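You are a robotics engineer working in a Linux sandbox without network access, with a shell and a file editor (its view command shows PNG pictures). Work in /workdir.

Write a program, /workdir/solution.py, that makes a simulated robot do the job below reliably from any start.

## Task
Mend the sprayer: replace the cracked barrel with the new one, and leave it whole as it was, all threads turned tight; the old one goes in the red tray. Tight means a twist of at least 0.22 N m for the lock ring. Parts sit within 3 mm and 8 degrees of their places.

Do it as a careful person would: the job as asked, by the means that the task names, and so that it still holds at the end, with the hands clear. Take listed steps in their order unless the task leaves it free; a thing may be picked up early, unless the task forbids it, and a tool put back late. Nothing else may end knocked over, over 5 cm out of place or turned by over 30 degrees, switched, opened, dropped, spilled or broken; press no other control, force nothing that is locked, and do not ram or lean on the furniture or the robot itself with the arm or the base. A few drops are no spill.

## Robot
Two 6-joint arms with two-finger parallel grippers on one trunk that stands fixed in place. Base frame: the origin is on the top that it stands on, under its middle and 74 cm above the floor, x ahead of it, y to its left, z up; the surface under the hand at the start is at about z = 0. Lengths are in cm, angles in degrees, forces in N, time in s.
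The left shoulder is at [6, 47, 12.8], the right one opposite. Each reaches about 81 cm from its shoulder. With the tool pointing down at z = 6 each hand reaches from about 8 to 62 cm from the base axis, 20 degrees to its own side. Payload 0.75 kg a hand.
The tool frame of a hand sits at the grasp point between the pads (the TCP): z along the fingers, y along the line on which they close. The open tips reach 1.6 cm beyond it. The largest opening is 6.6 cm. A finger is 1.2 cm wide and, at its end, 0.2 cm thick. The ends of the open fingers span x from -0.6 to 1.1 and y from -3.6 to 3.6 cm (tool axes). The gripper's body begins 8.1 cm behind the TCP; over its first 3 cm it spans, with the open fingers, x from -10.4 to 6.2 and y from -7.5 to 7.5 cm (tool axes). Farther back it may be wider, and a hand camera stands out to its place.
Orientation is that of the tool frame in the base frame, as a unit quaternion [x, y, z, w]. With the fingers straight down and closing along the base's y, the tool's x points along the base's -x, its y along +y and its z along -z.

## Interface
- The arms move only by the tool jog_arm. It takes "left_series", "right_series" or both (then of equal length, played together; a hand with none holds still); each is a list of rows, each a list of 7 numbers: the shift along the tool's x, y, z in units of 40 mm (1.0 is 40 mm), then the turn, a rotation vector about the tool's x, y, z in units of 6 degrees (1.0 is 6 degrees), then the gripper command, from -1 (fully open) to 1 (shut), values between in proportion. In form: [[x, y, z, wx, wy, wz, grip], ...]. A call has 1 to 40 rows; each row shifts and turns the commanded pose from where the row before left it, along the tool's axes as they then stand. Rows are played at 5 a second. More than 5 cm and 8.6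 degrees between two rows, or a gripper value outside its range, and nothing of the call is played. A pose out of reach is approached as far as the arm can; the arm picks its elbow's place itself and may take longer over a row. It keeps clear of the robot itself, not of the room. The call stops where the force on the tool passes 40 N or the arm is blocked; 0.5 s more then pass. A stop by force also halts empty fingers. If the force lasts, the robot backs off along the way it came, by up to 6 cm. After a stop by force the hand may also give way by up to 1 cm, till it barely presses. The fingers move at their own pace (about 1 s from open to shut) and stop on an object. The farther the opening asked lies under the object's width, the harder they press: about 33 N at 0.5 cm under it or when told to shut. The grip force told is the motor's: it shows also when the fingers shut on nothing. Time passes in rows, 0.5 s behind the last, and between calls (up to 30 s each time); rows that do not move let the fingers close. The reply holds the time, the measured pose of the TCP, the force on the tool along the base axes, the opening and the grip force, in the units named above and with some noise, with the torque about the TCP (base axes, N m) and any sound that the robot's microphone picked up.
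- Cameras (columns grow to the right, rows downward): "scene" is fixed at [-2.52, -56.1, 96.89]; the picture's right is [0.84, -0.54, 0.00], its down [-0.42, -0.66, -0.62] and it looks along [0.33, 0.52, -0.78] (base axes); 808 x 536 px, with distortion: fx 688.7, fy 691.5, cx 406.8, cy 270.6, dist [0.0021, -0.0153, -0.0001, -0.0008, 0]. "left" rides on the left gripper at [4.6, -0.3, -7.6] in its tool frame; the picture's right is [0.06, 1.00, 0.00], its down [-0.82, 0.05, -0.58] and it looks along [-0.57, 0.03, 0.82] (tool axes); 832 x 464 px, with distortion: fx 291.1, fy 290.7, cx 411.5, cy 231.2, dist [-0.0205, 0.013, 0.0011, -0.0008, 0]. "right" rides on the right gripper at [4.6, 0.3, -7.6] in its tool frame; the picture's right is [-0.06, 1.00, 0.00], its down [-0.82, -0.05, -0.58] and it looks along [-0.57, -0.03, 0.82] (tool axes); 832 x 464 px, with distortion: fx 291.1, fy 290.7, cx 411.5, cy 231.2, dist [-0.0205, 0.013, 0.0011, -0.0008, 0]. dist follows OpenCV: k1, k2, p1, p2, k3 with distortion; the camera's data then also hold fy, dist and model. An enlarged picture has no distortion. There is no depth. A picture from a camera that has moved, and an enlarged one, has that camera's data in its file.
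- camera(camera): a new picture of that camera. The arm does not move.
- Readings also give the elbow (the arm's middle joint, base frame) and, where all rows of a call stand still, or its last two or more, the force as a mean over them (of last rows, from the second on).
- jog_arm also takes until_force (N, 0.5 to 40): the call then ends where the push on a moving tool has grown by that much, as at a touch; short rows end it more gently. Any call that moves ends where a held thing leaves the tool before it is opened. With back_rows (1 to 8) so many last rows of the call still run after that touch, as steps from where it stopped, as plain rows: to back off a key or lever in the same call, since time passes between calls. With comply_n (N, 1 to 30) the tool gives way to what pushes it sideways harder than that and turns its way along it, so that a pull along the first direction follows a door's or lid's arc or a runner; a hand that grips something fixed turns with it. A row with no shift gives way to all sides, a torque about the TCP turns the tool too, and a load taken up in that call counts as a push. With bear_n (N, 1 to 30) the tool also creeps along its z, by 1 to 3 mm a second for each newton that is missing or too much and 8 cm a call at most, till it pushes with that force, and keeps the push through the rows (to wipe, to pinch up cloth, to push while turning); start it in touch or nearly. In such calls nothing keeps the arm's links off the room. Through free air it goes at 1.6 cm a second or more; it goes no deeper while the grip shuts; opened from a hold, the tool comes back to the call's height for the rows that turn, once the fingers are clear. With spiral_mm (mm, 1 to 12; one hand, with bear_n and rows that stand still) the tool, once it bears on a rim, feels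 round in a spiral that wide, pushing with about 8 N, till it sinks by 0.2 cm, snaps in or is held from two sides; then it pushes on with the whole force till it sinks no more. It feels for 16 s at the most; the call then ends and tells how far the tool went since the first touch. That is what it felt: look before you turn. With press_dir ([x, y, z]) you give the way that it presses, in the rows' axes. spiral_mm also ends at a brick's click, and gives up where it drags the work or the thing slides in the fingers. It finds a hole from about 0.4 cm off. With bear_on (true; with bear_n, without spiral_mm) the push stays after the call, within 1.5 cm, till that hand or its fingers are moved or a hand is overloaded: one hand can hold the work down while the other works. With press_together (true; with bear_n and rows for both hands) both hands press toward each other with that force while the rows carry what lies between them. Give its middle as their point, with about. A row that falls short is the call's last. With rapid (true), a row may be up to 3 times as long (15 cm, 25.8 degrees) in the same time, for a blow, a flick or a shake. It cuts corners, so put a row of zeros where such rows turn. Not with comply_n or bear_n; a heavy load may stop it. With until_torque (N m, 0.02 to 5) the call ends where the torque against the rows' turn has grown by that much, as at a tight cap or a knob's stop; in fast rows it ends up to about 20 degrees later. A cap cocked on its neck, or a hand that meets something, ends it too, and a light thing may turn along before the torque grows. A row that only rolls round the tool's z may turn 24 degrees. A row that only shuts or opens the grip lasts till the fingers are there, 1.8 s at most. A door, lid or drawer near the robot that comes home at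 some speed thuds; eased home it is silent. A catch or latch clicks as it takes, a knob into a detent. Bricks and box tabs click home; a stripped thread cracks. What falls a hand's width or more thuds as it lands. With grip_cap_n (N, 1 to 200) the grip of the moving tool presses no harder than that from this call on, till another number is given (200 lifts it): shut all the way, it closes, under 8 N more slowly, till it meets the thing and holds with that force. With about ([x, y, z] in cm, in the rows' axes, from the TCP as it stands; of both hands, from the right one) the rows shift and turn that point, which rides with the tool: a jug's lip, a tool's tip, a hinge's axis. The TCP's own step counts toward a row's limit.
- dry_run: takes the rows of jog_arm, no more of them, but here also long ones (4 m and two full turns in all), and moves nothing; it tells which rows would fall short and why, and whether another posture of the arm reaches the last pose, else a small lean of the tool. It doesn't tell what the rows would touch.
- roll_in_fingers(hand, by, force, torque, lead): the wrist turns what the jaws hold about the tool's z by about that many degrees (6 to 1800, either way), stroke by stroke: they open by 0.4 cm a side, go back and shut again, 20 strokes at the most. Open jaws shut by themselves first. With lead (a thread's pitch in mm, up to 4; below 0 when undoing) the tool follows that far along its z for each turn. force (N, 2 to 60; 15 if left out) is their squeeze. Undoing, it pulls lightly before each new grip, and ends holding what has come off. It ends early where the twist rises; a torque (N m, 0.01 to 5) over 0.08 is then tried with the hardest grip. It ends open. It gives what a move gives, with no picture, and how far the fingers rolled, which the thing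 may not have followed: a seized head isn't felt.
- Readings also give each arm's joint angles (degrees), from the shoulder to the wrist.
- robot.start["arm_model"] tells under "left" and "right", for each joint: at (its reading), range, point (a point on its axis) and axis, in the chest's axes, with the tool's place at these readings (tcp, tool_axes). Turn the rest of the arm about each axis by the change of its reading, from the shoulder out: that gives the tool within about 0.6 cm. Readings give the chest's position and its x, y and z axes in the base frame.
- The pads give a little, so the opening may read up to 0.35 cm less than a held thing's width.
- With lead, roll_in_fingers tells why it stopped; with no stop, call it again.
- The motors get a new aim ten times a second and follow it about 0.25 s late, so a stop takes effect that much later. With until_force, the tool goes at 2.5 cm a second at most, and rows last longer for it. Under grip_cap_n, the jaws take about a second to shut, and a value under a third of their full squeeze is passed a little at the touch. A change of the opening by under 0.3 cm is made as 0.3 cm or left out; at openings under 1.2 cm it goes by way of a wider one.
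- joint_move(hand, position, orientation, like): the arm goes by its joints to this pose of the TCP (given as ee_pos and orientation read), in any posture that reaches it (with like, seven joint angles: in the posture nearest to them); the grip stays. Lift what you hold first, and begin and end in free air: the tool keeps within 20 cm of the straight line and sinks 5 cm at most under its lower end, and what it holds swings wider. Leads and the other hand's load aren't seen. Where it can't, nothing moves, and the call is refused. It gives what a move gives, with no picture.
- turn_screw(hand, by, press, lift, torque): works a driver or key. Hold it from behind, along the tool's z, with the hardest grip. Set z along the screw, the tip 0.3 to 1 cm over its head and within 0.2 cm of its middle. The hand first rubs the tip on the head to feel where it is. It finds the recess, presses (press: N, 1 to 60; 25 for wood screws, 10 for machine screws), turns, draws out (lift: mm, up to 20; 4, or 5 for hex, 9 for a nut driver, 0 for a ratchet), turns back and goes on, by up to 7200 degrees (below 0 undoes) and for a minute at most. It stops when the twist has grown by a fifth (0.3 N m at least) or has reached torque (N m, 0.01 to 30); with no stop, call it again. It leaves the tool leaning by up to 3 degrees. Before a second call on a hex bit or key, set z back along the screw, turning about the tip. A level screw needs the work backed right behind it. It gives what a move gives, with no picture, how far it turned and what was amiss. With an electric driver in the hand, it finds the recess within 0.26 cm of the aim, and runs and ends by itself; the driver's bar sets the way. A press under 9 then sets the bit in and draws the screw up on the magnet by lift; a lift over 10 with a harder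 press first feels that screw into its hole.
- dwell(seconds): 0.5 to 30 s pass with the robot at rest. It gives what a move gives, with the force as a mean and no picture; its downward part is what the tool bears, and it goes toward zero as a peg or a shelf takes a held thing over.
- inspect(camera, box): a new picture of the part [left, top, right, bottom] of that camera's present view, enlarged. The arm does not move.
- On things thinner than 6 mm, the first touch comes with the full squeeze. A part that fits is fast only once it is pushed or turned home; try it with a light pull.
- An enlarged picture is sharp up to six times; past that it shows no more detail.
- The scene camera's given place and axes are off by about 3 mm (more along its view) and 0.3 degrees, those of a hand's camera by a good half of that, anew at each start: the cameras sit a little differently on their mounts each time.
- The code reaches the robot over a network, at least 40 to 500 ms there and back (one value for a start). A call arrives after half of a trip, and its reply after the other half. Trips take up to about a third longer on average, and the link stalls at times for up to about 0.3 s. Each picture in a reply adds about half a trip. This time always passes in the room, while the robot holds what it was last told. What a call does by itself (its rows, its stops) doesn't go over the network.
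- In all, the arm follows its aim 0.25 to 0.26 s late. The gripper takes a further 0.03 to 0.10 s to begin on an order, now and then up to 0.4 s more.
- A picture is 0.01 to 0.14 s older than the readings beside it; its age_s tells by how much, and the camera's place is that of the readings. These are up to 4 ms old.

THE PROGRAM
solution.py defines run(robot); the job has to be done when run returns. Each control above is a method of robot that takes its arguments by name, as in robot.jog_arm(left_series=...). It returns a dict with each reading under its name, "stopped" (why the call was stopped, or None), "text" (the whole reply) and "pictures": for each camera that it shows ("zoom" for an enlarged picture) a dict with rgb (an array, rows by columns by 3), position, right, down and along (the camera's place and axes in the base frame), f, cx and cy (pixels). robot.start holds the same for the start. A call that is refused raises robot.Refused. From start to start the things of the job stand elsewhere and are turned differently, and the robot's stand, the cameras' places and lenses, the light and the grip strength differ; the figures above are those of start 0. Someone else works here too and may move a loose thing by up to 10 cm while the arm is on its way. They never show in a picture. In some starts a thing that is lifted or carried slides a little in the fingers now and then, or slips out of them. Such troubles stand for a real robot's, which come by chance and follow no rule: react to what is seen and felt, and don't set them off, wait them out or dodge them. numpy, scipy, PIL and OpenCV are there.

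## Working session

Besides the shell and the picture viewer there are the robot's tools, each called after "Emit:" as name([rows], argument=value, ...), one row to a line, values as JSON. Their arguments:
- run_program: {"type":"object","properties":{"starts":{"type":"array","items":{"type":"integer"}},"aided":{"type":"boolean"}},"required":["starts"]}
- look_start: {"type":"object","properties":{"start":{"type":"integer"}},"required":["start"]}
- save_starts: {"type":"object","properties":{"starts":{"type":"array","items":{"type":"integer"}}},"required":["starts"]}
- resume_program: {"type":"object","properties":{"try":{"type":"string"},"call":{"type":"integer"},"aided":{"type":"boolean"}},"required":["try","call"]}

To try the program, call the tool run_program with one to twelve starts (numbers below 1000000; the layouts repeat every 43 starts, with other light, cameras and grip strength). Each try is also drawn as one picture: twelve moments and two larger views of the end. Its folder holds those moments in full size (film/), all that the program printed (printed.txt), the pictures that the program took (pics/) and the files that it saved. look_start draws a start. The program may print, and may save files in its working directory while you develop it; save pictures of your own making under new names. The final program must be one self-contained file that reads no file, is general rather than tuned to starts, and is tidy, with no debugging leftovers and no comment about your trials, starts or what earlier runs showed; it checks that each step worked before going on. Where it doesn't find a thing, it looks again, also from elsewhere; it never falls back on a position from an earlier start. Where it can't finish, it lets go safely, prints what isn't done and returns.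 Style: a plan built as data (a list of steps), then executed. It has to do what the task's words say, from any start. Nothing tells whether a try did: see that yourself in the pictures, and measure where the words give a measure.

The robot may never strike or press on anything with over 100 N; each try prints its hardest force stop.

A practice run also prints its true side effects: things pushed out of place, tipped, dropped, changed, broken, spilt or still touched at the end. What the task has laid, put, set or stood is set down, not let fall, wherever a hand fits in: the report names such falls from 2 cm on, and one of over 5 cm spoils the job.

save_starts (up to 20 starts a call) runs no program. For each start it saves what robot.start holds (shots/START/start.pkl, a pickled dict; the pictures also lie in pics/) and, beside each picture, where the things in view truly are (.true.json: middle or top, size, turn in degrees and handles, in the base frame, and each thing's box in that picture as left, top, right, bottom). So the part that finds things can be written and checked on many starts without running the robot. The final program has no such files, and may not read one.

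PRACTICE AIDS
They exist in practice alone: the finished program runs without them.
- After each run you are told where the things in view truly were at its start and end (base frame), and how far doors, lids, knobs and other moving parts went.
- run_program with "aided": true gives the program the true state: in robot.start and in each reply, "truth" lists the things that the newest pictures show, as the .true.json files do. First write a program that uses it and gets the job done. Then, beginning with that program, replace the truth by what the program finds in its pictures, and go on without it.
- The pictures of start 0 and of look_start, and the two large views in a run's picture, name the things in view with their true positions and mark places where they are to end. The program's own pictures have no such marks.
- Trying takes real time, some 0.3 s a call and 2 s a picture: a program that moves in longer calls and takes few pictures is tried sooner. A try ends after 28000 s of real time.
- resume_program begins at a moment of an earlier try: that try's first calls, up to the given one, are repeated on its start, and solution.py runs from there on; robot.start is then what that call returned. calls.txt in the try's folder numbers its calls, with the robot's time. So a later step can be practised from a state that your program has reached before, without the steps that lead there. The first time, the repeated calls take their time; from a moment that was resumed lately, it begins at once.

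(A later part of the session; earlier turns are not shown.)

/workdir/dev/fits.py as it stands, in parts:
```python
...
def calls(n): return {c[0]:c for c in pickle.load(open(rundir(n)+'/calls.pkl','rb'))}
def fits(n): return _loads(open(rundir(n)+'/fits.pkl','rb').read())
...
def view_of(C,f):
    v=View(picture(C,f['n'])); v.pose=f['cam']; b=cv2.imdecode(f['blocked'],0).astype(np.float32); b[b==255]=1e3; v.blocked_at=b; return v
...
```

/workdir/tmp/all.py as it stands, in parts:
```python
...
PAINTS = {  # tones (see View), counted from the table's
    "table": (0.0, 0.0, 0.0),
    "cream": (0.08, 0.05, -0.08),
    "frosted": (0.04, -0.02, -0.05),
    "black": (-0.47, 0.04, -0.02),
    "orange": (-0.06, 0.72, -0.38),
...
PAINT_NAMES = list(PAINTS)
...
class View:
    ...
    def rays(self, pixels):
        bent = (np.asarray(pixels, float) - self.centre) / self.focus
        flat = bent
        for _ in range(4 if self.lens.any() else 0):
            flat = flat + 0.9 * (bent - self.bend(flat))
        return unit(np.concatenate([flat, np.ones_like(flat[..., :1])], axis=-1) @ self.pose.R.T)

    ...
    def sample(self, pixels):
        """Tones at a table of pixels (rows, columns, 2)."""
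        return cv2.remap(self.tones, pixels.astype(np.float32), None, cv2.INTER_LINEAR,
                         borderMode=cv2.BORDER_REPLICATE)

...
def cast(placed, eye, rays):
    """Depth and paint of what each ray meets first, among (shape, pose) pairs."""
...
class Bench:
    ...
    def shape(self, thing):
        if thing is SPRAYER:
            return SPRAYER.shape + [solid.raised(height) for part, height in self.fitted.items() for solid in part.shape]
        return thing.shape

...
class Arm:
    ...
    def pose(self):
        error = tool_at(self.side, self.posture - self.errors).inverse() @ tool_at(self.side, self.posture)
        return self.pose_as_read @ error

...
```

```bash
cd /workdir; for s in 6 7 8 10; do echo "######## $s"; awk '/STEP 9/,/STEP 13/' runs/018_start$s/printed.txt | grep -E 'insert|hold |bear|seated|stroke|NOTE|shut' | cut -c1-175 | sed 's/  */ /g' | awk 'NR<60'; done | grep -v "bear L.* -\?0.0[0-9] " | head -150
```

```text
######## 6
180 353.4 shut L [200] None [24.15 65.11 2.12] w5.34 F[2.2 2.3 5.8] tw0.11 q6 -15.0
181 355.4 insert lock ring
183 364.1 hold q0.96 s0.70 /1 foot [ 0.35 -0.02 1.89] axis [ 0.09 0.84 -57.29] mid [12.95 6.95 20.2 ] TRUE [14.2, 7.8, 20.2] y-100 t2 h 19.06
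185 366.0 hold q0.95 s0.67 /1 foot [0.24 0.05 2.05] axis [ 2.07 0.29 -57.26] mid [12.81 6.45 20.41] TRUE [14.0, 7.4, 20.5] y-99 t1 h 19.29
189 374.6 bear L [4.00 3.72] 3.30 [12.83 6.04 17.07] w5.34 F[-0.4 -4.3 13. ] tw0.04 q6 -3.6
191 377.0 hold q0.86 s0.58 /1 foot [0.3 0.03 1.97] axis [ 3.24 -0.7 -57.2 ] mid [12.77 6.43 16.41] TRUE [14.0, 7.3, 16.5] y-99 t0 h 15.24
194 381.1 seated lock ring True q0.99 s0.56 <[12.83 6.4 15.04] y-86 t0.7> [ 0.05 0.03 -0.03] TRUE [14.0, 7.3, 16.5] y-99 t0
201 395.2 shut L [200] None [12.75 6.51 17.1 ] w5.30 F[-0.7 -2.2 5. ] tw0.04 q6 -152.2
205 404.2 stroke False wound 279 [0.14 0.11 0.08 0.01]
215 419.9 shut L [200] None [12.78 6.35 16.78] w5.38 F[ 0.3 -4.8 6.9] tw0.06 q6 -151.9
220 432.9 stroke False wound 562 [0.14 0.11 0.08 0.01 0.05 0.04 0.07 0.13 0.07]
230 448.7 shut L [200] None [12.91 6.4 16.54] w5.25 F[-1.3 2.5 2.4] tw0.03 q6 -152.0
234 463.3 NOTE jog_arm ['stopped in row 13 (left hand): the torque grew by the amount asked; the commanded pose is now the measured one']
243 471.9 stroke True wound 734 [0.14 0.11 0.08 0.01 0.05 0.04 0.07 0.13 0.07 0.11 0.12 0.06]
253 488.2 shut L [200] None [32.03 53.12 8.91] w2.67 F[3.4 1.2 5.3] tw0.00 q6 13.4
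254 490.1 insert plunger
256 497.0 hold q0.89 s0.69 /1 foot [ 0.23 -0.01 9.01] axis [ 0.31 0.24 -57.3 ] mid [12.88 6.54 24.3 ] TRUE [14.1, 7.4, 24.6] y-86 t1 h 19.95
258 499.0 hold q0.90 s0.69 /1 foot [ 0.26 -0.03 8.93] axis [ 0.08 0.38 -57.3 ] mid [13.55 6.38 24.06] TRUE [14.8, 7.3, 24.3] y-88 t1 h 19.69
263 509.4 bear L [4.00 4.00] 4.38 [13.61 5.88 22.74] w2.67 F[ 2.2 -14.2 5.6] tw0.04 q6 4.5
264 513.8 bear L [4.00 3.61] 3.16 [13.8 5.92 19.58] w2.67 F[ 0.4 -10. 8.3] tw0.05 q6 4.2
266 516.1 hold q1.00 s0.21 /1 foot [ 0.26 -0.03 8.93] axis [ 0.08 0.38 -57.3 ] mid [13.85 6.14 15.15] TRUE [15.0, 7.1, 15.4] y-92 t0 h 10.79
269 520.6 seated plunger True q1.00 s0.71 <[13.89 6.01 11.09] y-94 t2.4> [0.02 0.07 0.32] TRUE [15.0, 7.1, 15.4] y-92 t0
277 534.3 shut L [10] None [30.05 41.03 2.5 ] w4.64 F[ 3.9 -0.8 2.4] tw0.05 q6 15.9
278 536.3 insert dosing cup
280 541.7 hold q0.95 s0.61 /1 foot [-0.06 0.02 2.42] axis [ 2.57 -0.35 -57.24] mid [13.82 5.99 24.5 ] TRUE [15.1, 6.7, 24.5] y-94 t2 h 22.57
282 543.9 hold q1.00 s0.60 /1 foot [-0.05 0.02 2.44] axis [ 2.26 -0.59 -57.25] mid [13.71 6.25 23.31] TRUE [15.0, 7.0, 23.4] y-94 t3 h 21.39
286 552.5 bear L [4.00 4.00] 3.38 [13.81 6.19 19.38] w4.64 F[ 1.6 -10.7 8.5] tw0.04 q6 5.7
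287 555.1 bear L [4.00 1.98] 0.10 [13.78 6.17 19.28] w4.64 F[ 0.6 -10.6 7.1] tw0.01 q6 5.7
288 565.0 NOTE jog_arm ['the left tool went since the first touch: [0.16, -0.1, -0.8]', 'stopped in row 5 (left hand): it sank and bears again, or is held from two sides
288 565.0 bear L [5.00 1.00] spiral 4 0.96 [13.87 6.1 18.32] w4.75 F[ 0.9 -6.1 5.8] tw0.01 q6 5.6
291 568.1 hold q0.98 s0.59 /2 foot [0.22 0.03 1.89] axis [ -5.18 -0.16 -57.06] mid [13.88 6.09 18.42] TRUE [15.1, 7.0, 18.5] y-96 t0 h 16.52
294 572.1 seated dosing cup True q0.98 s1.00 <[13.87 6.22 16.42] y-94 t0.7> [-0.01 0.01 0.04] TRUE [15.0, 7.0, 18.5] y-96 t0
######## 7
181 322.8 shut L [200] None [28.13 60.92 1.86] w5.36 F[4.5 3.4 6.8] tw-0.10 q6 1.8
182 324.6 insert lock ring
184 331.6 hold q0.93 s0.65 /1 foot [0.03 0.1 1.95] axis [ -1.05 1.64 -57.27] mid [20.66 9.28 21.05] TRUE [19.9, 9.1, 20.9] y-104 t2 h 19.78
186 333.2 hold q0.97 s0.71 /1 foot [0.04 0.11 1.93] axis [ -1.46 1.99 -57.25] mid [20.41 8.72 20.85] TRUE [19.6, 8.5, 20.7] y-103 t2 h 19.57
189 339.7 bear L [4.00 3.68] 3.07 [20.08 8.82 17.38] w5.28 F[ 2.8 -9.6 7.9] tw-0.03 q6 -5.2
191 341.9 hold q0.95 s0.51 /1 foot [-0.03 0.14 1.95] axis [ -2.41 0.97 -57.24] mid [20.29 8.78 16.69] TRUE [19.5, 8.6, 16.6] y-106 t3 h 15.38
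194 345.8 seated lock ring True q1.00 s0.53 <[20.26 8.75 15.15] y-85 t1.8> [ 0.07 0.05 -0.06] TRUE [19.5, 8.6, 16.5] y-106 t0
201 357.4 shut L [200] None [20.14 8.69 17.29] w5.32 F[-2. 3.8 1.1] tw-0.01 q6 -149.8
205 366.5 stroke False wound 279 [0.09 0.04 0.05 0.05]
216 381.8 shut L [200] None [20.21 8.79 17.03] w5.20 F[-3.8 9.6 0.5] tw0.01 q6 -149.9
221 393.8 stroke False wound 559 [0.09 0.04 0.05 0.05 0.1 0.03 0.12 0.08 0.05]
231 408.0 shut L [200] None [20.31 8.65 16.73] w5.36 F[ 2. -4.8 10.6] tw-0.05 q6 -149.8
235 422.7 NOTE jog_arm ['stopped in row 13 (left hand): the torque grew by the amount asked; the commanded pose is now the measured one']
253 437.1 stroke True wound 740 [0.09 0.04 0.05 0.05 0.1 0.03 0.12 0.08 0.05 0.03 0.07 0.06]
263 451.1 shut L [200] None [32.09 49. 8.53] w2.68 F[2.6 0.1 5.6] tw-0.05 q6 4.3
264 452.9 insert plunger
266 459.0 hold q0.96 s0.66 /1 foot [0.13 0.03 8.72] axis [ 0.24 0.33 -57.3 ] mid [20.36 8.95 24.98] TRUE [19.6, 8.7, 25.0] y-85 t1 h 20.52
268 460.8 hold q0.87 s0.67 /1 foot [0.2 0.01 8.75] axis [ -0.49 0.44 -57.3 ] mid [21.3 8.81 24.15] TRUE [20.6, 8.6, 24.2] y-92 t0 h 19.65
272 468.5 bear L [4.00 4.00] 4.34 [21.03 8.7 22.79] w2.68 F[ 6. -12.4 4.6] tw0.02 q6 5.2
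273 472.7 bear L [4.00 3.61] 2.78 [21.03 8.72 20.01] w2.68 F[ 6.2 -11.1 7.6] tw-0.02 q6 5.2
275 475.0 hold q0.97 s0.19 /1 foot [0.2 0.01 8.75] axis [ -0.49 0.44 -57.3 ] mid [21.12 8.71 15.75] TRUE [20.4, 8.6, 15.8] y-92 t1 h 11.30
278 479.6 seated plunger True q0.92 s0.67 <[21.13 8.67 11.04] y-93 t1.2> [ 0.01 -0.02 0.14] TRUE [20.4, 8.6, 15.4] y-90 t0
293 501.3 shut L [10] None [11.6 18.24 2.69] w4.72 F[-0.4 -0.1 4.2] tw-0.01 q6 115.7
294 503.1 insert dosing cup
296 509.1 hold q0.96 s0.66 /1 foot [0.14 0.1 2.61] axis [ -0.59 -1.55 -57.28] mid [21.02 8.98 25.14] TRUE [20.3, 8.7, 25.1] y12 t1 h 23.11
298 510.8 hold q0.97 s0.63 /1 foot [0.1 0.08 2.61] axis [ 0.54 -0.76 -57.29] mid [21.27 8.73 23.67] TRUE [20.6, 8.5, 23.6] y13 t2 h 21.64
301 517.6 bear L [4.00 4.00] 4.12 [21.22 8.56 19. ] w4.72 F[ 3.5 -4.9 11.4] tw0.05 q6 5.8
303 519.8 hold q1.00 s0.65 /1 foot [0.19 0.12 2.44] axis [ 1.17 -0.92 -57.28] mid [21.23 8.8 18.6 ] TRUE [20.5, 8.5, 18.5] y12 t0 h 16.60
306 523.8 seated dosing cup True q0.96 s1.00 <[21.2 8.77 16.46] y-92 t1.3> [ 0.03 0.02 -0.04] TRUE [20.5, 8.5, 18.5] y12 t0
######## 8
180 367.3 shut L [200] None [29.96 71.25 2.05] w5.40 F[2.5 3. 9.1] tw0.12 q6 -14.8
181 369.2 insert lock ring
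183 378.1 hold q0.97 s0.60 /1 foot [-0.02 -0.01 1.95] axis [ -0.51 -2.07 -57.26] mid [21.15 8.24 20.25] TRUE [21.6, 8.7, 20.2] y-94 t3 h 19.02
185 380.0 hold q0.86 s0.66 /1 foot [0.04 0.05 1.86] axis [ -0.11 -2.46 -57.25] mid [20.9 8.12 20.74] TRUE [21.4, 8.5, 20.6] y-95 t1 h 19.49
188 387.2 bear L [4.00 3.74] 3.20 [20.98 8.18 17.32] w5.40 F[ 1.3 -3.3 5.8] tw0.04 q6 -4.0
190 389.5 hold q0.89 s0.46 /1 foot [-0.05 0.05 2.09] axis [ 0.57 -3.95 -57.16] mid [21.03 8.09 16.46] TRUE [21.5, 8.6, 16.5] y-95 t1 h 15.14
193 393.7 seated lock ring True q0.89 s0.52 <[20.93 8.15 15.23] y-82 t2.2> [ 0.01 -0.01 0.05] TRUE [21.4, 8.5, 16.5] y-95 t0
200 406.6 shut L [200] None [20.81 8.12 17.13] w5.38 F[-0.4 4.9 2.7] tw-0.04 q6 -152.3
204 415.8 stroke False wound 279 [0.1 0.09 0.06 0.05]
214 431.1 shut L [200] None [20.79 8.19 16.95] w5.32 F[ 0.7 -2. 7.6] tw0.04 q6 -152.1
219 444.5 stroke False wound 561 [0.1 0.09 0.06 0.05 0.05 0.07 0.11 0.1 0.05]
229 459.6 shut L [200] None [20.78 8.2 16.69] w5.26 F[ 1. -2.1 6.2] tw0.01 q6 -152.3
233 475.0 NOTE jog_arm ['stopped in row 12 (left hand): the torque grew by the amount asked; the commanded pose is now the measured one']
239 480.7 stroke True wound 726 [0.1 0.09 0.06 0.05 0.05 0.07 0.11 0.1 0.05 0.1 0.1 0.08]
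249 495.8 shut L [200] None [32.07 22.94 8.55] w2.68 F[ 0.7 -0.6 6. ] tw0.05 q6 17.5
250 497.8 insert plunger
252 502.4 hold q0.90 s0.67 /1 foot [0.17 0.03 8.78] axis [ -0.36 -0.23 -57.3 ] mid [20.56 8.46 25.94] TRUE [20.9, 8.8, 26.0] y-82 t1 h 21.45
254 504.5 hold q0.90 s0.69 /1 foot [0.32 0.01 8.76] axis [ -0.76 -0.25 -57.29] mid [21.01 8.25 24.14] TRUE [21.4, 8.6, 24.2] y-83 t0 h 19.65
258 513.9 bear L [4.00 4.00] 3.95 [21.13 8.03 23.36] w2.68 F[ 5.5 -13. 5. ] tw0.03 q6 -4.4
259 518.4 bear L [4.00 3.91] 3.73 [21.18 8.04 19.63] w2.68 F[ 2.9 -10.2 10. ] tw0.02 q6 -4.5
261 520.5 hold q1.00 s0.18 /1 foot [0.32 0.01 8.76] axis [ -0.76 -0.25 -57.29] mid [21.1 8.12 15.36] TRUE [21.6, 8.6, 15.4] y-82 t1 h 10.92
264 524.8 seated plunger True q0.94 s0.71 <[21.23 8.09 11.14] y-83 t1.8> [-0.04 0.08 0.28] TRUE [21.6, 8.6, 15.4] y-82 t0
272 539.7 shut L [10] None [28.16 59.18 2.49] w4.58 F[4.7 1.9 2.4] tw0.04 q6 -30.8
273 541.7 insert dosing cup
275 548.9 hold q1.00 s0.62 /1 foot [-0.04 0.01 2.57] axis [ 0.71 -1.35 -57.28] mid [21.24 8.07 23.58] TRUE [21.7, 8.4, 23.6] y-82 t3 h 21.58
277 550.8 hold q0.97 s0.61 /1 foot [-0.06 0.02 2.61] axis [ 0.55 -1.65 -57.27] mid [21.07 8.26 23.41] TRUE [21.5, 8.6, 23.4] y-82 t1 h 21.41
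280 558.4 bear L [4.00 4.00] 3.47 [21.22 8.24 19.59] w4.58 F[ 4.7 -11.3 8.1] tw0.01 q6 -2.8
281 561.0 bear L [4.00 1.99] 0.25 [21.06 8.24 19.34] w4.58 F[ 1.9 -6.9 4.2] tw0.01 q6 -2.8
282 561.0 hold q1.00 s0.59 /1 foot [-0.03 -0.01 2.51] axis [ 0.55 -0.92 -57.29] mid [21.02 8.2 18.88] TRUE [21.6, 8.6, 18.8] y-82 t2 h 16.90
285 564.9 seated dosing cup True q0.99 s1.00 <[21.07 8.21 16.49] y-83 t0.3> [-0. 0. 0.01] TRUE [21.5, 8.5, 18.5] y-81 t0
######## 10
178 305.3 shut L [200] None [32.27 53.21 2.19] w5.26 F[-1. 0.4 3.4] tw0.08 q6 -16.7
179 307.1 insert lock ring
181 313.6 hold q0.89 s0.64 /1 foot [0.28 0.03 1.82] axis [ -1.12 -1.45 -57.27] mid [20.44 8.98 21.27] TRUE [21.1, 9.7, 21.2] y-81 t2 h 20.05
183 315.1 hold q0.88 s0.65 /1 foot [0.32 0.09 1.85] axis [ -3.3 -0.04 -57.2 ] mid [20.07 8.49 20.81] TRUE [20.7, 9.2, 20.7] y-82 t2 h 19.60
187 322.8 bear L [4.00 3.69] 3.00 [20.13 8.4 17.34] w5.26 F[ 0.1 -3.8 5.4] tw0.03 q6 1.1
188 325.2 bear L [4.00 1.81] 0.20 [20.11 8.39 17.14] w5.22 F[ 0.5 -4. 10.3] tw0.02 q6 1.0
189 325.2 hold q0.89 s0.58 /1 foot [0.38 0.08 1.84] axis [ -6.85 -0.79 -56.88] mid [20.11 8.58 16.58] TRUE [20.7, 9.2, 16.5] y-84 t0 h 15.39
192 328.8 seated lock ring True q0.95 s0.55 <[20.15 8.48 15.08] y-67 t1.6> [ 0.09 -0.04 -0.05] TRUE [20.7, 9.2, 16.5] y-84 t0
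199 340.1 shut L [200] None [20.11 8.37 17.13] w5.22 F[-2.6 3. 3.5] tw0.01 q6 -150.5
203 348.1 stroke False wound 280 [0.05 0.04 0.09 0.09]
213 361.7 shut L [200] None [20.08 8.46 16.86] w5.33 F[-1. 1.5 3.5] tw-0.01 q6 -150.5
218 373.7 stroke False wound 560 [0.05 0.04 0.09 0.09 0.1 0.04 0.1 0.08 0.05]
228 387.2 shut L [200] None [20.09 8.4 16.59] w5.36 F[-0.2 -2.5 7.2] tw0.08 q6 -150.6
232 401.1 NOTE jog_arm ['stopped in row 13 (left hand): the torque grew by the amount asked; the commanded pose is now the measured one']
238 405.8 stroke True wound 728 [0.05 0.04 0.09 0.09 0.1 0.04 0.1 0.08 0.05 0.13 0.1 0.08]
248 420.0 shut L [200] None [42.32 44.95 9.15] w2.66 F[-4. 0.1 2.7] tw0.01 q6 -3.4
249 421.8 insert plunger
251 427.7 hold q0.90 s0.69 /1 foot [0.35 0.08 8.98] axis [ -0.17 -0.12 -57.3 ] mid [20.17 8.44 24.9 ] TRUE [20.8, 9.1, 25.0] y-66 t2 h 20.45
254 430.1 hold q0.90 s0.69 /1 foot [0.36 0.07 9. ] axis [ -0.11 -0.04 -57.3 ] mid [20.32 8.67 23.93] TRUE [20.9, 9.3, 24.1] y-70 t1 h 19.51
257 437.0 bear L [4.00 4.00] 4.24 [20.49 8.49 23.19] w2.66 F[ 4. -13.3 5.8] tw-0.03 q6 4.3
258 441.2 bear L [4.00 3.74] 2.99 [20.48 8.5 20.2 ] w2.66 F[ 2.2 -12.1 9.9] tw-0.01 q6 4.1
260 443.6 hold q1.00 s0.29 /1 foot [0.36 0.07 9. ] axis [ -0.11 -0.04 -57.3 ] mid [20.51 8.75 15.68] TRUE [21.1, 9.4, 15.8] y-68 t1 h 11.27
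263 447.4 seated plunger True q1.00 s0.71 <[20.7 8.59 11.25] y-70 t1.8> [-0.03 0.1 0.41] TRUE [21.1, 9.3, 15.4] y-73 t0
271 458.8 shut L [10] None [38.32 10.85 2.74] w4.68 F[ 1.1 -1.8 4.4] tw0.05 q6 11.1
272 460.8 insert dosing cup
274 465.1 hold q0.95 s0.65 /1 foot [0.08 0.04 2.67] axis [ 0.35 -0.07 -57.3 ] mid [20.33 8.91 25.51] TRUE [21.0, 9.6, 25.5] y-69 t2 h 23.52
277 467.6 hold q0.98 s0.64 /1 foot [0.09 0.06 2.65] axis [ 0.05 0.09 -57.3 ] mid [20.62 8.48 23.7 ] TRUE [21.2, 9.2, 23.7] y-68 t0 h 21.70
281 475.3 bear L [4.00 4.00] 3.92 [20.42 8.57 19.12] w4.72 F[ 3.4 -10.4 6.8] tw-0.03 q6 4.5
283 477.4 hold q0.99 s0.66 /1 foot [0.13 0.06 2.51] axis [ 2.19 0.82 -57.25] mid [20.46 8.78 18.64] TRUE [21.1, 9.3, 18.5] y-69 t0 h 16.70
286 480.7 seated dosing cup True q0.97 s1.00 <[20.5 8.68 16.47] y-70 t0.6> [-0.01 0.01 0.04] TRUE [21.1, 9.3, 18.5] y-69 t0
```

```bash
cd /workdir; echo "## 8"; grep -E 'locate sprayer|slide|work place' runs/018_start8/printed.txt | cut -c1-150 | sed -n '1,8p;$p'; awk '/STEP 13/,/STEP 14/' runs/018_start8/printed.txt | cut -c1-150; echo "## 9";  awk '/STEP 1 /,0' runs/018_start9/printed.txt | cut -c1-160 | head -24; echo "## 5"; grep -B4 -A3 'out of reach' runs/018_start5/printed.txt | cut -c1-420 | head -30; echo; grep -c "left the tool" runs/018_*/printed.txt | tr '\n' ' '
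```

```text
## 8
  2    2.7  locate sprayer q0.95 s1.00 [25.01  1.01  7.63] y-85.2 t0.5 TRUE [26.1, 1.4, 7.9] y-85 t0
  4   14.4   locate sprayer q0.93 s1.00 [26.46  0.62  7.28] y-84.3 t2.2 TRUE [26.1, 1.4, 7.9] y-85 t0
  7   21.6   locate sprayer q0.95 s1.00 [27.47  1.41  8.23] y-85.3 t3.0 TRUE [26.1, 1.4, 7.9] y-85 t0
 13   32.9  work place <[24. 11.  0.] y-85 t0.0> back 35.0
 32   77.3  === STEP 3 slide the sprayer there and steady it real 107 s
 34   80.0  work place <[22.  9.  0.] y-85 t0.0> back 35.0
 36   90.6  locate sprayer q0.78 s0.80 [26.56  1.66  8.11] y-85.5 t0.7 TRUE [26.1, 1.4, 7.9] y-85 t0
 39   97.0  slide [22.  9.  0.]
done: slide the sprayer back
285  564.9  === STEP 13 slide the sprayer back real 954 s
286  568.9  travel L <[29. 47. 33.] y180 t180.0> off [ 0.36 -0.09 -0.17] 1.2 q [  1. -20.  91.  -1. 109.   0.]
287  568.9  slide [23.36  5.51  0.  ]
288  571.3  let_go_of_sprayer
289  573.2   open R [5.00] None [24.64 -2.47  9.51] w4.96 F[0.1 0.6 0.3] tw-0.05 q6 29.9
290  575.6  find sprayer [R]
291  580.6   travel R <[19.33 -5.86 27.  ] y-108 t180.0> off [ 0.06 -0.62  0.37] 0.6 q [ 72.  15.  62.  -0. 103.   0.]
292  580.6   locate sprayer q0.86 s1.00 [23.21  5.8   7.82] y-83.2 t0.6 TRUE [23.4, 5.7, 7.9] y-83 t0
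292  580.6   errors R [ 0.21 -0.24 -0.31  1.35 -0.81  1.44]
done: slide the sprayer back
292  580.6  === STEP 14 see that the cracked barrel is still in the tray real 972 s
## 9
 12   26.7  === STEP 1 choose a place to work real 51 s
 12   26.7  work place <[16.  7.  0.] y-99 t0.0> back 49.95391499735882
done: choose a place to work
 12   26.7  === STEP 2 bring the new barrel within reach real 52 s
 12   26.7  bring new barrel
 12   26.7   pick_up L new barrel <[45.5  -4.48 -0.52] y-75 t0.0> <[-0.67 -0.    5.46] y0 t135.0>
 13   34.6    travel L <[44.05  0.95  9.89] y-75 t135.0> off [ 0.19 -0.08  0.48] 0.6 q [ -43.   29.   84.  -42.   34. -120.]
 14   34.6    locate new barrel q0.85 s1.00 [45.87 -3.48  5.46] y-75.0 t0.6 TRUE [45.1, -4.1, 5.3] y31 t0
 16   37.9    settle L 1 calls off [-0.16  0.05 -0.08] 0.4
 17   37.9    locate new barrel q0.81 s0.96 [45.87 -3.39  5.47] y-75.0 t0.7 TRUE [45.1, -4.1, 5.3] y31 t0
 19   40.8    settle L 1 calls off [-0.01 -0.03 -0.06] 0.1
 20   42.2    shut L [200] None [45.72 -2.79  5.59] w2.77 F[-7.1  6.7  2.4] tw0.05 q6 -120.0
 21   44.1   park L
 21   44.1     TROUBLE the left arm finds no clear way to [17.7 24.4  9.5]
bring the new barrel within reach: the left arm finds no clear way to [17.7 24.4  9.5]
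 21   44.1  recover
 23   45.2   park L
 23   45.2     TROUBLE the left arm finds no clear way to [17.7 24.4  9.5]
bring the new barrel within reach: the left arm finds no clear way to [17.7 24.4  9.5]
 23   45.2  recover
 25   47.0   park L
 25   47.0     TROUBLE the left arm finds no clear way to [17.7 24.4  9.5]
bring the new barrel within reach: the left arm finds no clear way to [17.7 24.4  9.5]
 25   47.0  recover
## 5
 18   46.3    locate new barrel q0.88 s0.76 [18.17 -6.08  1.67] y-19.6 t90.2 TRUE [18.1, -6.4, 1.8] y-87 t87
 20   49.5    settle L 1 calls off [-0.08  0.09 -0.09] 0.3
 21   51.1    shut L [200] None [17.26 -5.97  2.24] w2.77 F[-1.   7.1  2.9] tw0.05 q6 92.1
 22   53.2   park L
 23   57.1       NOTE jog_arm ["left hand out of reach, approached as far as the arm can: row 15 (row 15: the arm can't take that pose from this posture; short by 1.4 cm and 5.0 degrees)"]
 23   57.1    travel L <[10.37 11.64 10.15] y60 t105.0> off [ 18.68 -17.87  18.09] 68.5 q [-67.   8.  98.  48.   2.  14.]
 24   57.1    hold q0.87 s0.54 /1 foot [ 5.96 -0.01  2.1 ] axis [-55.21  -0.86 -15.3 ] mid [29.91 -6.42 27.59] TRUE [29.8, -6.9, 27.5] y71 t60 h 24.99
 24   57.1    set_down L <[10. 11.  0.] y-120 t0.0>
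 25   58.6        NOTE jog_arm ["left hand out of reach, approached as far as the arm can: row 2 (row 2: the arm can't take that pose from this posture; short by 0.9 cm and 2.0 degrees)"]
 27   66.6     settle L 3 calls off [ 0.02 -0.05 -0.04] 0.2
 29   71.6     bear L [3.00 3.50] 0.75 [10.37 11.23  6.59] w2.75 F[ 1.6 -0.4  4. ] tw0.04 q6 -20.4
 30   72.9     open L [5.75] None [10.37 11.27  6.52] w5.76 F[ 1.  -1.6  3.6] tw-0.01 q6 -19.9
 32   75.2     locate new barrel q0.82 s0.83 [ 9.75 10.48  5.58] y-119.8 t1.1 TRUE [9.7, 10.5, 5.3] y16 t0
done: bring the new barrel within reach
 32   75.2  === STEP 3 slide the sprayer there and steady it real 98 s
 33   80.3     NOTE jog_arm ["left hand out of reach, approached as far as the arm can: row 18 (row 18: the arm can't take that pose from this posture; short by 2.4 cm and 6.0 degrees)"]
 33   80.3  travel L <[29. 47. 33.] y180 t180.0> off [ 18.42 -18.09  -1.72] 87.8 q [-23. -18. 121.  71.  -1. -48.]
 34   80.3  work place <[28. 13.  0.] y-83 t0.0> back 40.15117178130415
 35   86.9  travel L <[29. 47. 33.] y180 t180.0> off [0.   0.2  0.11] 0.7 q [  1. -21.  92.  -1. 109.   1.]
--
241  514.1    open R [5.00] None [25.02  7.   12.97] w4.99 F[-0.5 -0.3 -5.5] tw0.08 q6 43.8
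242  516.4      NOTE jog_arm ['stops so far: 1, the hardest at 47 N']
243  519.5      NOTE jog_arm ['stops so far: 1, the hardest at 47 N']
243  519.5   travel L <[29. 47. 33.] y180 t180.0> off [ 0.25  0.04 -0.23] 0.7 q [  1. -21.  92.  -1. 109.   1.]
244  523.3      NOTE jog_arm ["right hand out of reach, approached as far as the arm can: row 14 (row 14: the arm can't take that pose from this posture; short by 2.2 cm and 5.0 degrees)", 'stops so far: 1, the hardest at 47 N']
244  523.3   travel R <[ 29. -47.  33.] y180 t180.0> off [21.93 29.35  1.8 ] 89.3 q [ 33.  -3. 103. -67.  -0.  58.]
not done: put in the new barrel; put on the lock ring; turn the lock ring tight; put in the plunger; put on the dosing cup; slide the sprayer back; see that the cracked barrel is still in the tray; take the hands clear
244  523.3  END real 773 s cpu 47 s

runs/018_start0/printed.txt:0 runs/018_start1/printed.txt:3 runs/018_start10/printed.txt:0 runs/018_start11/printed.txt:0 runs/018_start2/printed.txt:0 runs/018_start3/printed.txt:0 runs/018_start4/printed.txt:3 runs/018_start5/printed.txt:3 runs/018_start6/printed.txt:0 runs/018_start7/printed.txt:0 runs/018_start8/printed.txt:0 runs/018_start9/printed.txt:0 
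```

```bash
cd /workdir; awk '/STEP 10/,/STEP 11/' runs/018_start7/printed.txt | grep -E 'roll|NOTE' | tail -26 | cut -c1-130 | sed 's/  */ /g'; for s in 6 8 10; do awk '/STEP 10/,/STEP 11/' runs/018_start$s/printed.txt | grep -E 'roll' | tail -11 | sed 's/.*tw/tw/' | tr '\n' ';'; echo; done; grep -h -E "^[a-z].*: " runs/018_*/printed.txt | grep -v '^done' | cut -c1-110 | sort | uniq -c
```

```text
220 391.4 roll L [45 3.00] False [20.37 8.72 16.73] w5.20 F[-0.9 5.4 4.5] tw0.08 q6 104.5
221 393.8 roll L [25.54 3.00] False [20.38 8.71 16.7 ] w5.20 F[-1. 1.7 7. ] tw0.05 q6 130.3
224 400.7 roll L [-280.46] False [20.26 8.89 21.46] w6.60 F[ 0.8 0.9 -4.1] tw0.02 q6 -149.8
232 412.4 roll L [45 3.00] False [20.25 8.71 16.67] w5.36 F[-0.7 1.4 7.2] tw0.03 q6 -104.9
233 416.0 roll L [45 3.00] False [20.26 8.76 16.64] w5.36 F[-3.2 9.1 2.5] tw0.07 q6 -60.2
234 419.6 roll L [45 3.00] False [20.3 8.79 16.62] w5.36 F[-1.1 4.8 2.2] tw0.06 q6 -15.0
235 422.7 NOTE jog_arm ['stopped in row 13 (left hand): the torque grew by the amount asked; the commanded pose is now the m
235 422.7 roll L [45 3.00] True [20.54 8.85 16.56] w5.32 F[ 1.9 -1.4 0.2] tw-0.03 q6 15.6
236 423.4 roll L [1.00 1.00] False [20.55 8.85 16.56] w5.32 F[ 1.4 -2.3 2.8] tw0.03 q6 15.6
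237 424.2 roll L [1.00 1.00] False [20.56 8.85 16.56] w5.32 F[ 0.9 -2.2 2.4] tw0.13 q6 16.4
238 425.0 roll L [1.00 1.00] False [20.57 8.85 16.56] w5.32 F[ 0.9 -0.2 0.3] tw0.16 q6 16.7
239 425.8 roll L [1.00 1.00] False [20.59 8.87 16.56] w5.28 F[-0.6 3.8 -1. ] tw0.25 q6 17.7
240 426.6 roll L [1.00 1.00] False [20.65 8.89 16.59] w5.28 F[ 2.5 -5.4 3.9] tw0.23 q6 18.6
241 427.4 roll L [1.00 1.00] False [20.67 8.9 16.59] w5.28 F[ 1.3 -1. -0.1] tw0.29 q6 19.2
242 428.2 roll L [1.00 1.00] False [20.72 8.93 16.56] w5.28 F[ 1.9 -2.3 2.5] tw0.29 q6 20.5
243 429.0 roll L [1.00 1.00] False [20.74 8.94 16.56] w5.28 F[ 3.1 -7.4 4.9] tw0.30 q6 21.1
244 429.8 roll L [1.00 1.00] False [20.78 8.97 16.61] w5.28 F[ 3.1 -3.4 3.1] tw0.29 q6 22.2
245 430.6 roll L [1.00 1.00] False [20.81 8.99 16.61] w5.24 F[ 1.5 -3.9 3.7] tw0.29 q6 23.0
246 431.6 roll L [1.00 1.00] False [20.86 8.99 16.59] w5.24 F[-0.2 2.7 -0.6] tw0.34 q6 23.9
247 432.3 roll L [1.00 1.00] False [20.89 9.02 16.59] w5.24 F[-0.1 2.6 -2.7] tw0.32 q6 25.1
248 433.1 roll L [1.00 1.00] False [20.91 9.01 16.59] w5.24 F[ 1.8 -2. 2.5] tw0.37 q6 25.7
249 433.9 roll L [1.00 1.00] False [20.94 9.01 16.58] w5.24 F[ 2.2 -4.9 3.3] tw0.36 q6 26.9
250 434.7 roll L [1.00 1.00] False [20.98 9.02 16.58] w5.24 F[-0.9 2.3 -4.1] tw0.36 q6 27.7
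251 435.5 roll L [1.00 1.00] False [20.95 9.04 16.57] w5.24 F[ 3.9 -4.7 3. ] tw0.36 q6 28.8
252 436.3 roll L [1.00 1.00] False [20.98 9.02 16.57] w5.24 F[ 2.5 -4.2 3.2] tw0.38 q6 29.8
253 437.1 roll L [1.00 1.00] False [20.95 9.05 16.58] w5.24 F[-2.2 6.9 -6.8] tw0.39 q6 30.8
tw0.06 q6 -17.8;tw-0.17 q6 15.0;tw-0.01 q6 14.7;tw0.11 q6 14.9;tw0.18 q6 15.5;tw0.21 q6 16.5;tw0.23 q6 17.1;tw0.25 q6 17.9;tw0.33 q6 18.8;tw0.36 q6 19.6;tw0.41 q6 20.3;
tw-0.01 q6 -149.6;tw0.10 q6 -107.8;tw0.10 q6 -62.9;tw0.08 q6 -17.7;tw-0.26 q6 10.7;tw-0.13 q6 10.7;tw0.00 q6 10.7;tw0.13 q6 10.7;tw0.30 q6 10.7;tw0.39 q6 10.9;tw0.50 q6 12.0;
tw-0.05 q6 -149.7;tw0.13 q6 -106.1;tw0.10 q6 -61.2;tw0.08 q6 -16.4;tw-0.15 q6 15.5;tw0.02 q6 14.8;tw0.15 q6 15.2;tw0.14 q6 15.7;tw0.21 q6 16.3;tw0.26 q6 17.2;tw0.42 q6 17.3;
      5 bring the new barrel within reach: the left arm finds no clear way to [17.7 24.4  9.5]
      1 not done: bring the new barrel within reach; slide the sprayer there and steady it; take off the dosing cup; t
      3 not done: put in the new barrel; put on the lock ring; turn the lock ring tight; put in the plunger; put on th
      2 put in the new barrel: the left arm was stopped: stopped in row 3 (left hand): the force on the tool passed it
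      1 put in the new barrel: the left arm was stopped: stopped in row 4 (left hand): the held thing left the tool; t
      2 put in the new barrel: the left arm was stopped: stopped in row 6 (left hand): the force on the tool passed it
      1 put in the new barrel: the left arm was stopped: stopped in row 7 (left hand): the held thing left the tool; t
      1 put in the new barrel: the left arm was stopped: stopped in row 9 (left hand): the held thing left the tool; t
      1 put in the new barrel: the left arm was stopped: stopped in row 9 (right hand): the force on the tool passed i
      7 put in the new barrel: the left hand's camera doesn't find the sprayer
      1 put on the dosing cup: the dosing cup isn't where it was
      1 while letting go: the left arm finds no clear way to [17.7 24.4  9.5]
```

```bash
cd /workdir; cat dev/mock.py; cat src/a_geom.py | head -120; grep -B12 -A12 "dosing cup isn't where" runs/018_start7/printed.txt | cut -c1-170
```

```text
"""kinematic mock: exact arms, perfect sight, synthetic chart; tests the planner.  mock.py starts [-v] [-j seed]"""
import sys,os
os.environ['OMP_NUM_THREADS']='1'; os.environ['OPENBLAS_NUM_THREADS']='1'
from load import *
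import traceback
V='-v' in sys.argv
EXTRA={4:('red tray',(22,10),-110),11:('red tray',(22,8),-120),12:('red tray',(20,18),-100)}
class Mock:
    class Refused(Exception): pass
    def __init__(s,n,seed=0):
        s.start=st=start(n); s.T=T=truths(n); s.q={h:qof(st,h) for h in('left','right')}; s.w={h:6.6 for h in s.q}; s.t=0; s.calls=0; s.pics=0; s.jm=0; s.worst=(9,'')
        if n in EXTRA and 'red tray' not in T: T['red tray']=dict(centre=[*EXTRA[n][1],1.2],yaw=EXTRA[n][2])
        s.true={SPRAYER:standing(*T['hand sprayer']['centre'][:2],T['hand sprayer']['yaw']),TRAY:standing(*T['red tray']['centre'][:2],T['red tray']['yaw'])}
        b=T['barrel']; s.true[NEW_BARREL]=NEW_BARREL.resting(*b['centre'][:2],90 if b['tilt']>45 else 0,{5:180,17:90}.get(n,0))
        v=View(st['pictures']['scene']); b=Bench(); b.places=dict(s.true)
        for h in s.q: v.block_by_balls(arm_balls(h,s.q[h],6.6)[0]+(0,0,0,.6))
        b.chart(v,'scene'); g=np.where(b.charts['scene']==UNSEEN,BARE,b.charts['scene'])
        for k,t in T.items():
            if k.startswith(('trap','lure')): g[np.hypot(GRID_X-t['centre'][0],GRID_Y-t['centre'][1])<t['size'][0]/2+1]=WHITE if 'bucket' in k else CLUTTER
        s.g=g
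        if seed:
            r=np.random.default_rng(seed*100+n)
            for _ in range(1000):
                th=[NEW_BARREL,NEW_BARREL,TRAY,SPRAYER][r.integers(4)]; p=s.true[th]; c=p(th.middle)+np.r_[r.uniform(-9,9,2),0]
                q=th.resting(*c[:2],[0,90][r.random()<.6],r.uniform(0,360)) if th is NEW_BARREL else standing(*c[:2],p.yaw+r.uniform(-35,35))
                b.places={k:x for k,x in s.true.items() if k is not th}; b.charts['scene']=g; b.back=47; b.redraw()
                pts=q(np.vstack([so.outline(vec(0,0,50),1.)[0] for so in th.shape]))
                if b.distances(pts).min()>1.5 and b.free_within[cells(pts)].min()>0.9 and pts[:,0].min()>3: s.true[th]=q; s.note='%s->%s t%.0f'%(th.name,c.round(),q.tilt); break
    def reply(s):
        r={'stopped':None}
        for h,q in s.q.items():
            P=tool_at(h,q); r.update({h+'_ee_pos':P.p,h+'_orientation':Rotation.from_matrix(P.R).as_quat(),h+'_joint angles':np.insert(q*MIRRORS[h],2,0),h+'_grip_width':s.w[h],h+'_moment':-(.6 if hasattr(s,'job') and s.job.wound>700 else .05)*P.axis})
        return r
    def jog_arm(s,**k):
        h='left' if 'left_series' in k else 'right'; arm=getattr(s.job,h); s.calls+=1; s.t+=.7
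        for r in k[h+'_series']:
            r=np.array(r); s.t+=.2
            assert length(r[:3])*4<=5 and (length(r[3:6])*6<=8.6 or (not r[:5].any() and abs(r[5])<=4)),r
            P=tool_at(h,s.q[h])@Pose(r[:3]*4,turn(r[3:6]*6))
            if 'press_dir' in k: P=P@Pose(np.array(k['press_dir'])*.08*k['bear_n'])
            if isinstance(arm.load,Part):
                f=P@arm.hold; d=f(arm.load.middle)-s.true[SPRAYER].p
                floor=(15.2 if arm.load is RING else arm.load.seat) if length(d[:2])<2 else (0 if f.tilt<45 else 1.5)
                if f.p[2]<floor: P=P.raised(floor-f.p[2])
            W=[JOINT_LOW.copy(),JOINT_HIGH.copy()]; JOINT_LOW[:]-=6; JOINT_HIGH[:]+=6.5
            q=posture_for(h,P,s.q[h]); JOINT_LOW[:],JOINT_HIGH[:]=W
            if q is None: return {**s.reply(),'stopped':'out of reach'}
            assert abs(q-s.q[h]).max()<45,(q,s.q[h])
            s.q[h]=q; s.w[h]=(1-r[6])*3.3 if r[6]<1 else s.width if s.w[h]>4.9 or s.w[h]>s.width+2 else s.w[h]
            if arm.load and arm.hold and (arm.load is not SPRAYER or r[6]==1): s.true[arm.load]=P@arm.hold
        return {**s.reply(),'stopped':'torque' if 'until_torque' in k and s.job.wound>700 else None}
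    def joint_move(s,hand,position,orientation,like):
        s.jm+=1; s.t+=4; q=posture_for(hand,Pose(position,Rotation.from_quat(orientation).as_matrix()).raised(-.8),np.delete(like,2)*MIRRORS[hand]); s.q[hand]=q; return s.reply()
class MJ(Job):
    def view(s,arm=None): s.robot.pics+=1; return 1
    def sight(s,arm,thing,radius): s.robot.pics+=1; s.bench.note(thing,as_it_rests(thing,s.robot.true[thing])); return 1
    def overlook(s,*things):
        s.robot.pics+=1
        for t in things: s.bench.places[t]=s.robot.true[t]
        s.bench.charts['scene']=s.robot.g; s.bench.redraw()
    def check_hold(s,arm,view): pass
    def close_on(s,arm,part,grasp): s.robot.width=part.width; Job.close_on(s,arm,part,grasp); s.story.append('%s%d'%(arm.side[0].upper(),round(180-angle_between(grasp.axis,UP)))) if part is NEW_BARREL else 0
    def grip_handle(s): s.robot.width=1.4; Job.grip_handle(s); s.right.hold=s.right.pose.inverse()@s.robot.true[SPRAYER]
    def shows_seated(s,v,p): return True
    def set_down(s,arm,place): s.story.append('%s(%.0f,%.0f)'%(arm.load.name.split()[-1][:2],*place.p[:2])); Job.set_down(s,arm,place)
    def shortfall(s,arm,c): s.sf.append(Job.shortfall(s,arm,c)); return s.sf[-1]
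    def cross(s,arm,goal):
        s.sf=[]; Job.cross(s,arm,goal); s.robot.worst=min(s.robot.worst,(-min(s.sf),s.step))
        if V: print('   travel',arm.side,goal.p,arm.posture.round(),len(s.sf),min(s.sf))
Arm.camera_view=lambda s,p: 1
JOINT_PLAY[:]=0
Bench_chart=Bench.chart
Bench.chart=lambda s,v,k: None if v==1 else Bench_chart(s,v,k)
if __name__=='__main__':
  a=[x for x in sys.argv[1:] if x!='-v']; seeds=eval(a[1]) if len(a)>1 else [0]
  for seed in seeds:
    for n in eval(a[0]):
        m=Mock(n,seed); m.start={**m.start,**m.reply()}; j=m.job=MJ(m); j.story=[]; t0=time.time(); o='ok'
        try:
            for k,(name,act,*args) in enumerate(PLAN):
                j.step=k
                if V: print(name)
                getattr(j,act.__name__)(*args)
                if act.__name__=='hold_sprayer': g=j.right.hold.inverse(); j.story.append('S(%.0f,%.0f)->W(%.0f,%.0f) r%.0f a%.0f p%.0f'%(*j.first_place.p[:2],*j.work_place.p[:2],j.left.reach_to(j.work_place.p),wrap(bearing(g.axis)-180),angle_between(g.axis,UP)-90))
        except Trouble as e: o='TROUBLE step %d %s'%(k,e)
        except Exception: o=traceback.format_exc()
        print(n,seed,getattr(m,'note',''),o,'| t%.0f calls%d pics%d jm%d cpu%.0f worst %.1f@%s |'%(m.t,m.calls,m.pics,m.jm,time.time()-t0,*m.worst),' '.join(j.story),flush=True)
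import itertools

import cv2
import numpy as np
from scipy import ndimage
from scipy.spatial.distance import cdist
from scipy.spatial.transform import Rotation

UP = np.array([0.0, 0.0, 1.0])


# ---------------------------------------------------------------- geometry (cm, degrees)

def vec(*values):
    return np.array(values, float)


def unit(v):
    return v / (np.linalg.norm(v, axis=-1, keepdims=True) + 1e-12)


def length(v):
    return float(np.linalg.norm(v))


def wrap(angle):
    return (angle + 180.0) % 360.0 - 180.0


def turn(rotation_vector):
    return cv2.Rodrigues(np.radians(np.asarray(rotation_vector, float)))[0]


def turn_of(matrix):
    return Rotation.from_matrix(matrix).as_rotvec(degrees=True)


def spin(angle):
    return turn([0, 0, angle])


def bearing(v):
    return float(np.degrees(np.arctan2(v[1], v[0])))


def angle_between(a, b):
    return float(np.degrees(np.arctan2(length(np.cross(a, b)), np.dot(a, b))))


def swing(a, b):
    """The shortest rotation that takes direction a to direction b."""
    return turn(unit(np.cross(a, b)) * angle_between(a, b))


class Pose:
    """A place and a set of axes. `a @ b` chains poses, `a(points)` maps points."""

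    def __init__(self, p=(0, 0, 0), R=None):
        self.p = np.array(p, float)
        self.R = np.eye(3) if R is None else R

    def __call__(self, points):
        return np.asarray(points, float) @ self.R.T + self.p

    def __matmul__(self, other):
        return Pose(self(other.p), self.R @ other.R)

    def inverse(self):
        return Pose(-self.p @ self.R, self.R.T)

    def shifted(self, step):
        return Pose(self.p + step, self.R)

    def raised(self, height):
        return self.shifted(height * UP)

    def turned(self, angle):
        return Pose(self.p, self.R @ spin(angle))

    def backed(self, distance):
        return self.shifted(-distance * self.axis)

    def toward(self, other, share):
        return Pose(self.p + share * (other.p - self.p),
                    turn(share * turn_of(other.R @ self.R.T)) @ self.R)

    def gap(self, other):
        return length(other.p - self.p), length(turn_of(other.R @ self.R.T))

    @property
    def axis(self):
        return self.R[:, 2]

    @property
    def yaw(self):
        return bearing(self.R[:, 0])

    @property
    def tilt(self):
        return angle_between(self.axis, UP)


def standing(x, y, yaw=0.0, z=0.0):
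    return Pose((x, y, z), spin(yaw))


def pointing(heading, pitch=90.0, roll=0.0):
    """Tool axes with the fingers toward `heading`, `pitch` below level, the camera underneath."""
    return spin(heading) @ turn([0, pitch + 90, 0]) @ spin(roll)

278  479.6  locate sprayer q0.84 s0.90 [21.14  8.62  7.91] y-92.6 t0.3 TRUE [20.5, 8.4, 7.9] y-92 t0
278  479.6  seated plunger True q0.92 s0.67 <[21.13  8.67 11.04] y-93 t1.2> [ 0.01 -0.02  0.14] TRUE [20.4, 8.6, 15.4] y-90 t0
done: put in the plunger
278  479.6  === STEP 12 put on the dosing cup real 849 s
278  479.6  look_for dosing cup
278  479.6  bring dosing cup
278  479.6  pick_up L dosing cup <[ 9.94 23.13  0.08] y-90 t0.0> <[0.15 0.   2.7 ] y180 t180.0>
279  482.4   travel L <[ 9.94 22.98  9.78] y90 t180.0> off [ 0.08 -0.33  0.16] 0.2 q [-81. -15. 132.   0.  64.   9.]
280  482.4   locate dosing cup q1.00 s1.00 [ 9.93 23.16  2.14] y-90.2 t0.9 TRUE [9.4, 23.2, 2.1] y-108 t0
282  485.6   settle L 1 calls off [ 0.06  0.05 -0.05] 0.3
283  485.6    hunt dosing cup q0.99 s1.00 <[11.82 18.16  0.04] y-0 t0.9> 0.7s
283  485.6   locate dosing cup q0.99 s1.00 [11.85 18.16  2.09] y-0.1 t0.9 TRUE [11.3, 18.3, 2.1] y-108 t0
283  485.6   TROUBLE the dosing cup isn't where it was
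put on the dosing cup: the dosing cup isn't where it was
283  485.6  recover
284  487.5   open L [] None [ 9.98 23.1   5.12] w6.56 F[ 0.2 -3.1  3. ] tw0.05 q6 9.4
285  489.4  === STEP 12 put on the dosing cup real 865 s
285  489.4  look_for dosing cup
285  489.4  bring dosing cup
285  489.4  pick_up L dosing cup <[11.85 18.16  0.04] y165 t0.0> <[0.15 0.   2.7 ] y180 t180.0>
286  493.3   travel L <[11.71 18.2   9.74] y-15 t180.0> off [-0.19  0.03  0.34] 0.5 q [-79.  -7. 123.   0.  63. 116.]
287  493.3   locate dosing cup q1.00 s1.00 [11.88 18.12  2.2 ] y164.9 t1.0 TRUE [11.3, 18.3, 2.1] y-108 t0
289  496.5   settle L 1 calls off [-0.05 -0.01 -0.08] 0.1
290  496.5   locate dosing cup q0.98 s1.00 [11.81 18.12  2.1 ] y164.9 t0.2 TRUE [11.3, 18.3, 2.1] y-108 t0
292  499.1   settle L 1 calls off [-0.06  0.03 -0.03] 0.4
293  501.3   shut L [10] None [11.6  18.24  2.69] w4.72 F[-0.4 -0.1  4.2] tw-0.01 q6 115.7
```

```bash
cd /workdir/dev; cat > t21.py <<'E'
"""tones of paints as seen by the hand cameras, relative to the table"""
from fits import *
import collections
acc=collections.defaultdict(list)
for n in ['18.%d'%k for k in (1,4,5,6,7,8,10)]:
    C=calls(n); seen=set()
    for f in fits(n):
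        if f['n'] in seen or len(f['shape'])>=10 or f['fit'].quality<0.58 or f['args'] is None or f['args'][2]!=0.8 or f['args'][1][2]!=4: continue
        seen.add(f['n']); v=view_of(C,f)
        px=np.stack(np.meshgrid(np.arange(4,828,4),np.arange(4,460,4)),-1).astype(float)
        d,p=cast([(f['shape'],f['fit'].pose)]+list(f['others']),v.pose.p,v.rays(px.reshape(-1,2))); p=p.reshape(px.shape[:2]); d0=cast([(f['shape'],f['fit'].pose)],v.pose.p,v.rays(px.reshape(-1,2)))[0].reshape(p.shape)
        t=v.sample(px); free=v.blocked_at[px[...,1].astype(int),px[...,0].astype(int)]>d.reshape(p.shape).clip(0,500)
        tab=np.median(t[(p==0)&free],axis=0)
        for k,name in enumerate(PAINT_NAMES):
            for tag,m in (('held near',d0<13),('held far',(d0>=13)&np.isfinite(d0)),('other',np.isinf(d0))):
                mm=ndimage.binary_erosion((p==k)&free&m)
                if k and mm.sum()>8: acc[name,tag].append(np.median(t[mm],axis=0)-tab)
for k,a in sorted(acc.items()): print(k,len(a),np.median(a,0),np.std(a,0),PAINTS[k[0]])
E
python3 t21.py
```

```text
('black', 'held far') 16 [-0.5   0.05  0.01] [0.08 0.02 0.03] (-0.47, 0.04, -0.02)
('black', 'held near') 26 [-0.59  0.05 -0.01] [0.09 0.02 0.02] (-0.47, 0.04, -0.02)
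('black', 'other') 94 [-0.41  0.05  0.01] [0.1  0.02 0.04] (-0.47, 0.04, -0.02)
('blue', 'held far') 24 [-0.18 -0.18  0.35] [0.06 0.07 0.06] (-0.28, -0.3, 0.42)
('blue', 'held near') 33 [-0.33 -0.43  0.53] [0.07 0.06 0.08] (-0.28, -0.3, 0.42)
('blue', 'other') 13 [-0.34 -0.36  0.48] [0.05 0.15 0.13] (-0.28, -0.3, 0.42)
('brass', 'other') 9 [-0.18  0.22 -0.84] [0.12 0.07 0.26] (-0.16, 0.27, -0.8)
('brown', 'held far') 14 [-0.26  0.25 -0.32] [0.07 0.01 0.03] (-0.33, 0.26, -0.36)
('brown', 'held near') 14 [-0.31  0.25 -0.31] [0.06 0.01 0.01] (-0.33, 0.26, -0.36)
('brown', 'other') 22 [-0.28  0.28 -0.32] [0.04 0.03 0.03] (-0.33, 0.26, -0.36)
('cream', 'held far') 5 [ 0.01  0.09 -0.12] [0.03 0.01 0.01] (0.08, 0.05, -0.08)
('cream', 'other') 106 [ 0.12  0.05 -0.06] [0.08 0.02 0.03] (0.08, 0.05, -0.08)
('dark blue', 'held near') 31 [-0.79 -0.46  0.57] [0.08 0.1  0.04] (-0.6, -0.2, 0.25)
('dark blue', 'other') 5 [-0.64 -0.33  0.65] [0.02 0.13 0.02] (-0.6, -0.2, 0.25)
('dark brown', 'held near') 14 [-0.94  0.18 -0.04] [0.12 0.02 0.1 ] (-0.6, 0.2, -0.25)
('dark brown', 'other') 15 [-0.51  0.23 -0.25] [0.05 0.   0.01] (-0.6, 0.2, -0.25)
('frosted', 'held near') 26 [ 0.01 -0.02 -0.05] [0.05 0.   0.01] (0.04, -0.02, -0.05)
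('frosted', 'other') 24 [ 0.22 -0.04  0.04] [0.11 0.01 0.05] (0.04, -0.02, -0.05)
('orange', 'held far') 15 [-0.18  0.71 -0.36] [0.05 0.02 0.03] (-0.06, 0.72, -0.38)
('orange', 'held near') 26 [-0.25  0.9  -0.74] [0.06 0.01 0.06] (-0.06, 0.72, -0.38)
('orange', 'other') 36 [-0.13  0.82 -0.53] [0.11 0.17 0.29] (-0.06, 0.72, -0.38)
('red', 'other') 72 [-0.12  0.77 -0.02] [0.06 0.13 0.02] (-0.18, 0.9, 0.0)
('yellow', 'other') 55 [-0.15  0.14 -1.09] [0.08 0.01 0.12] (0.0, 0.1, -1.0)
```

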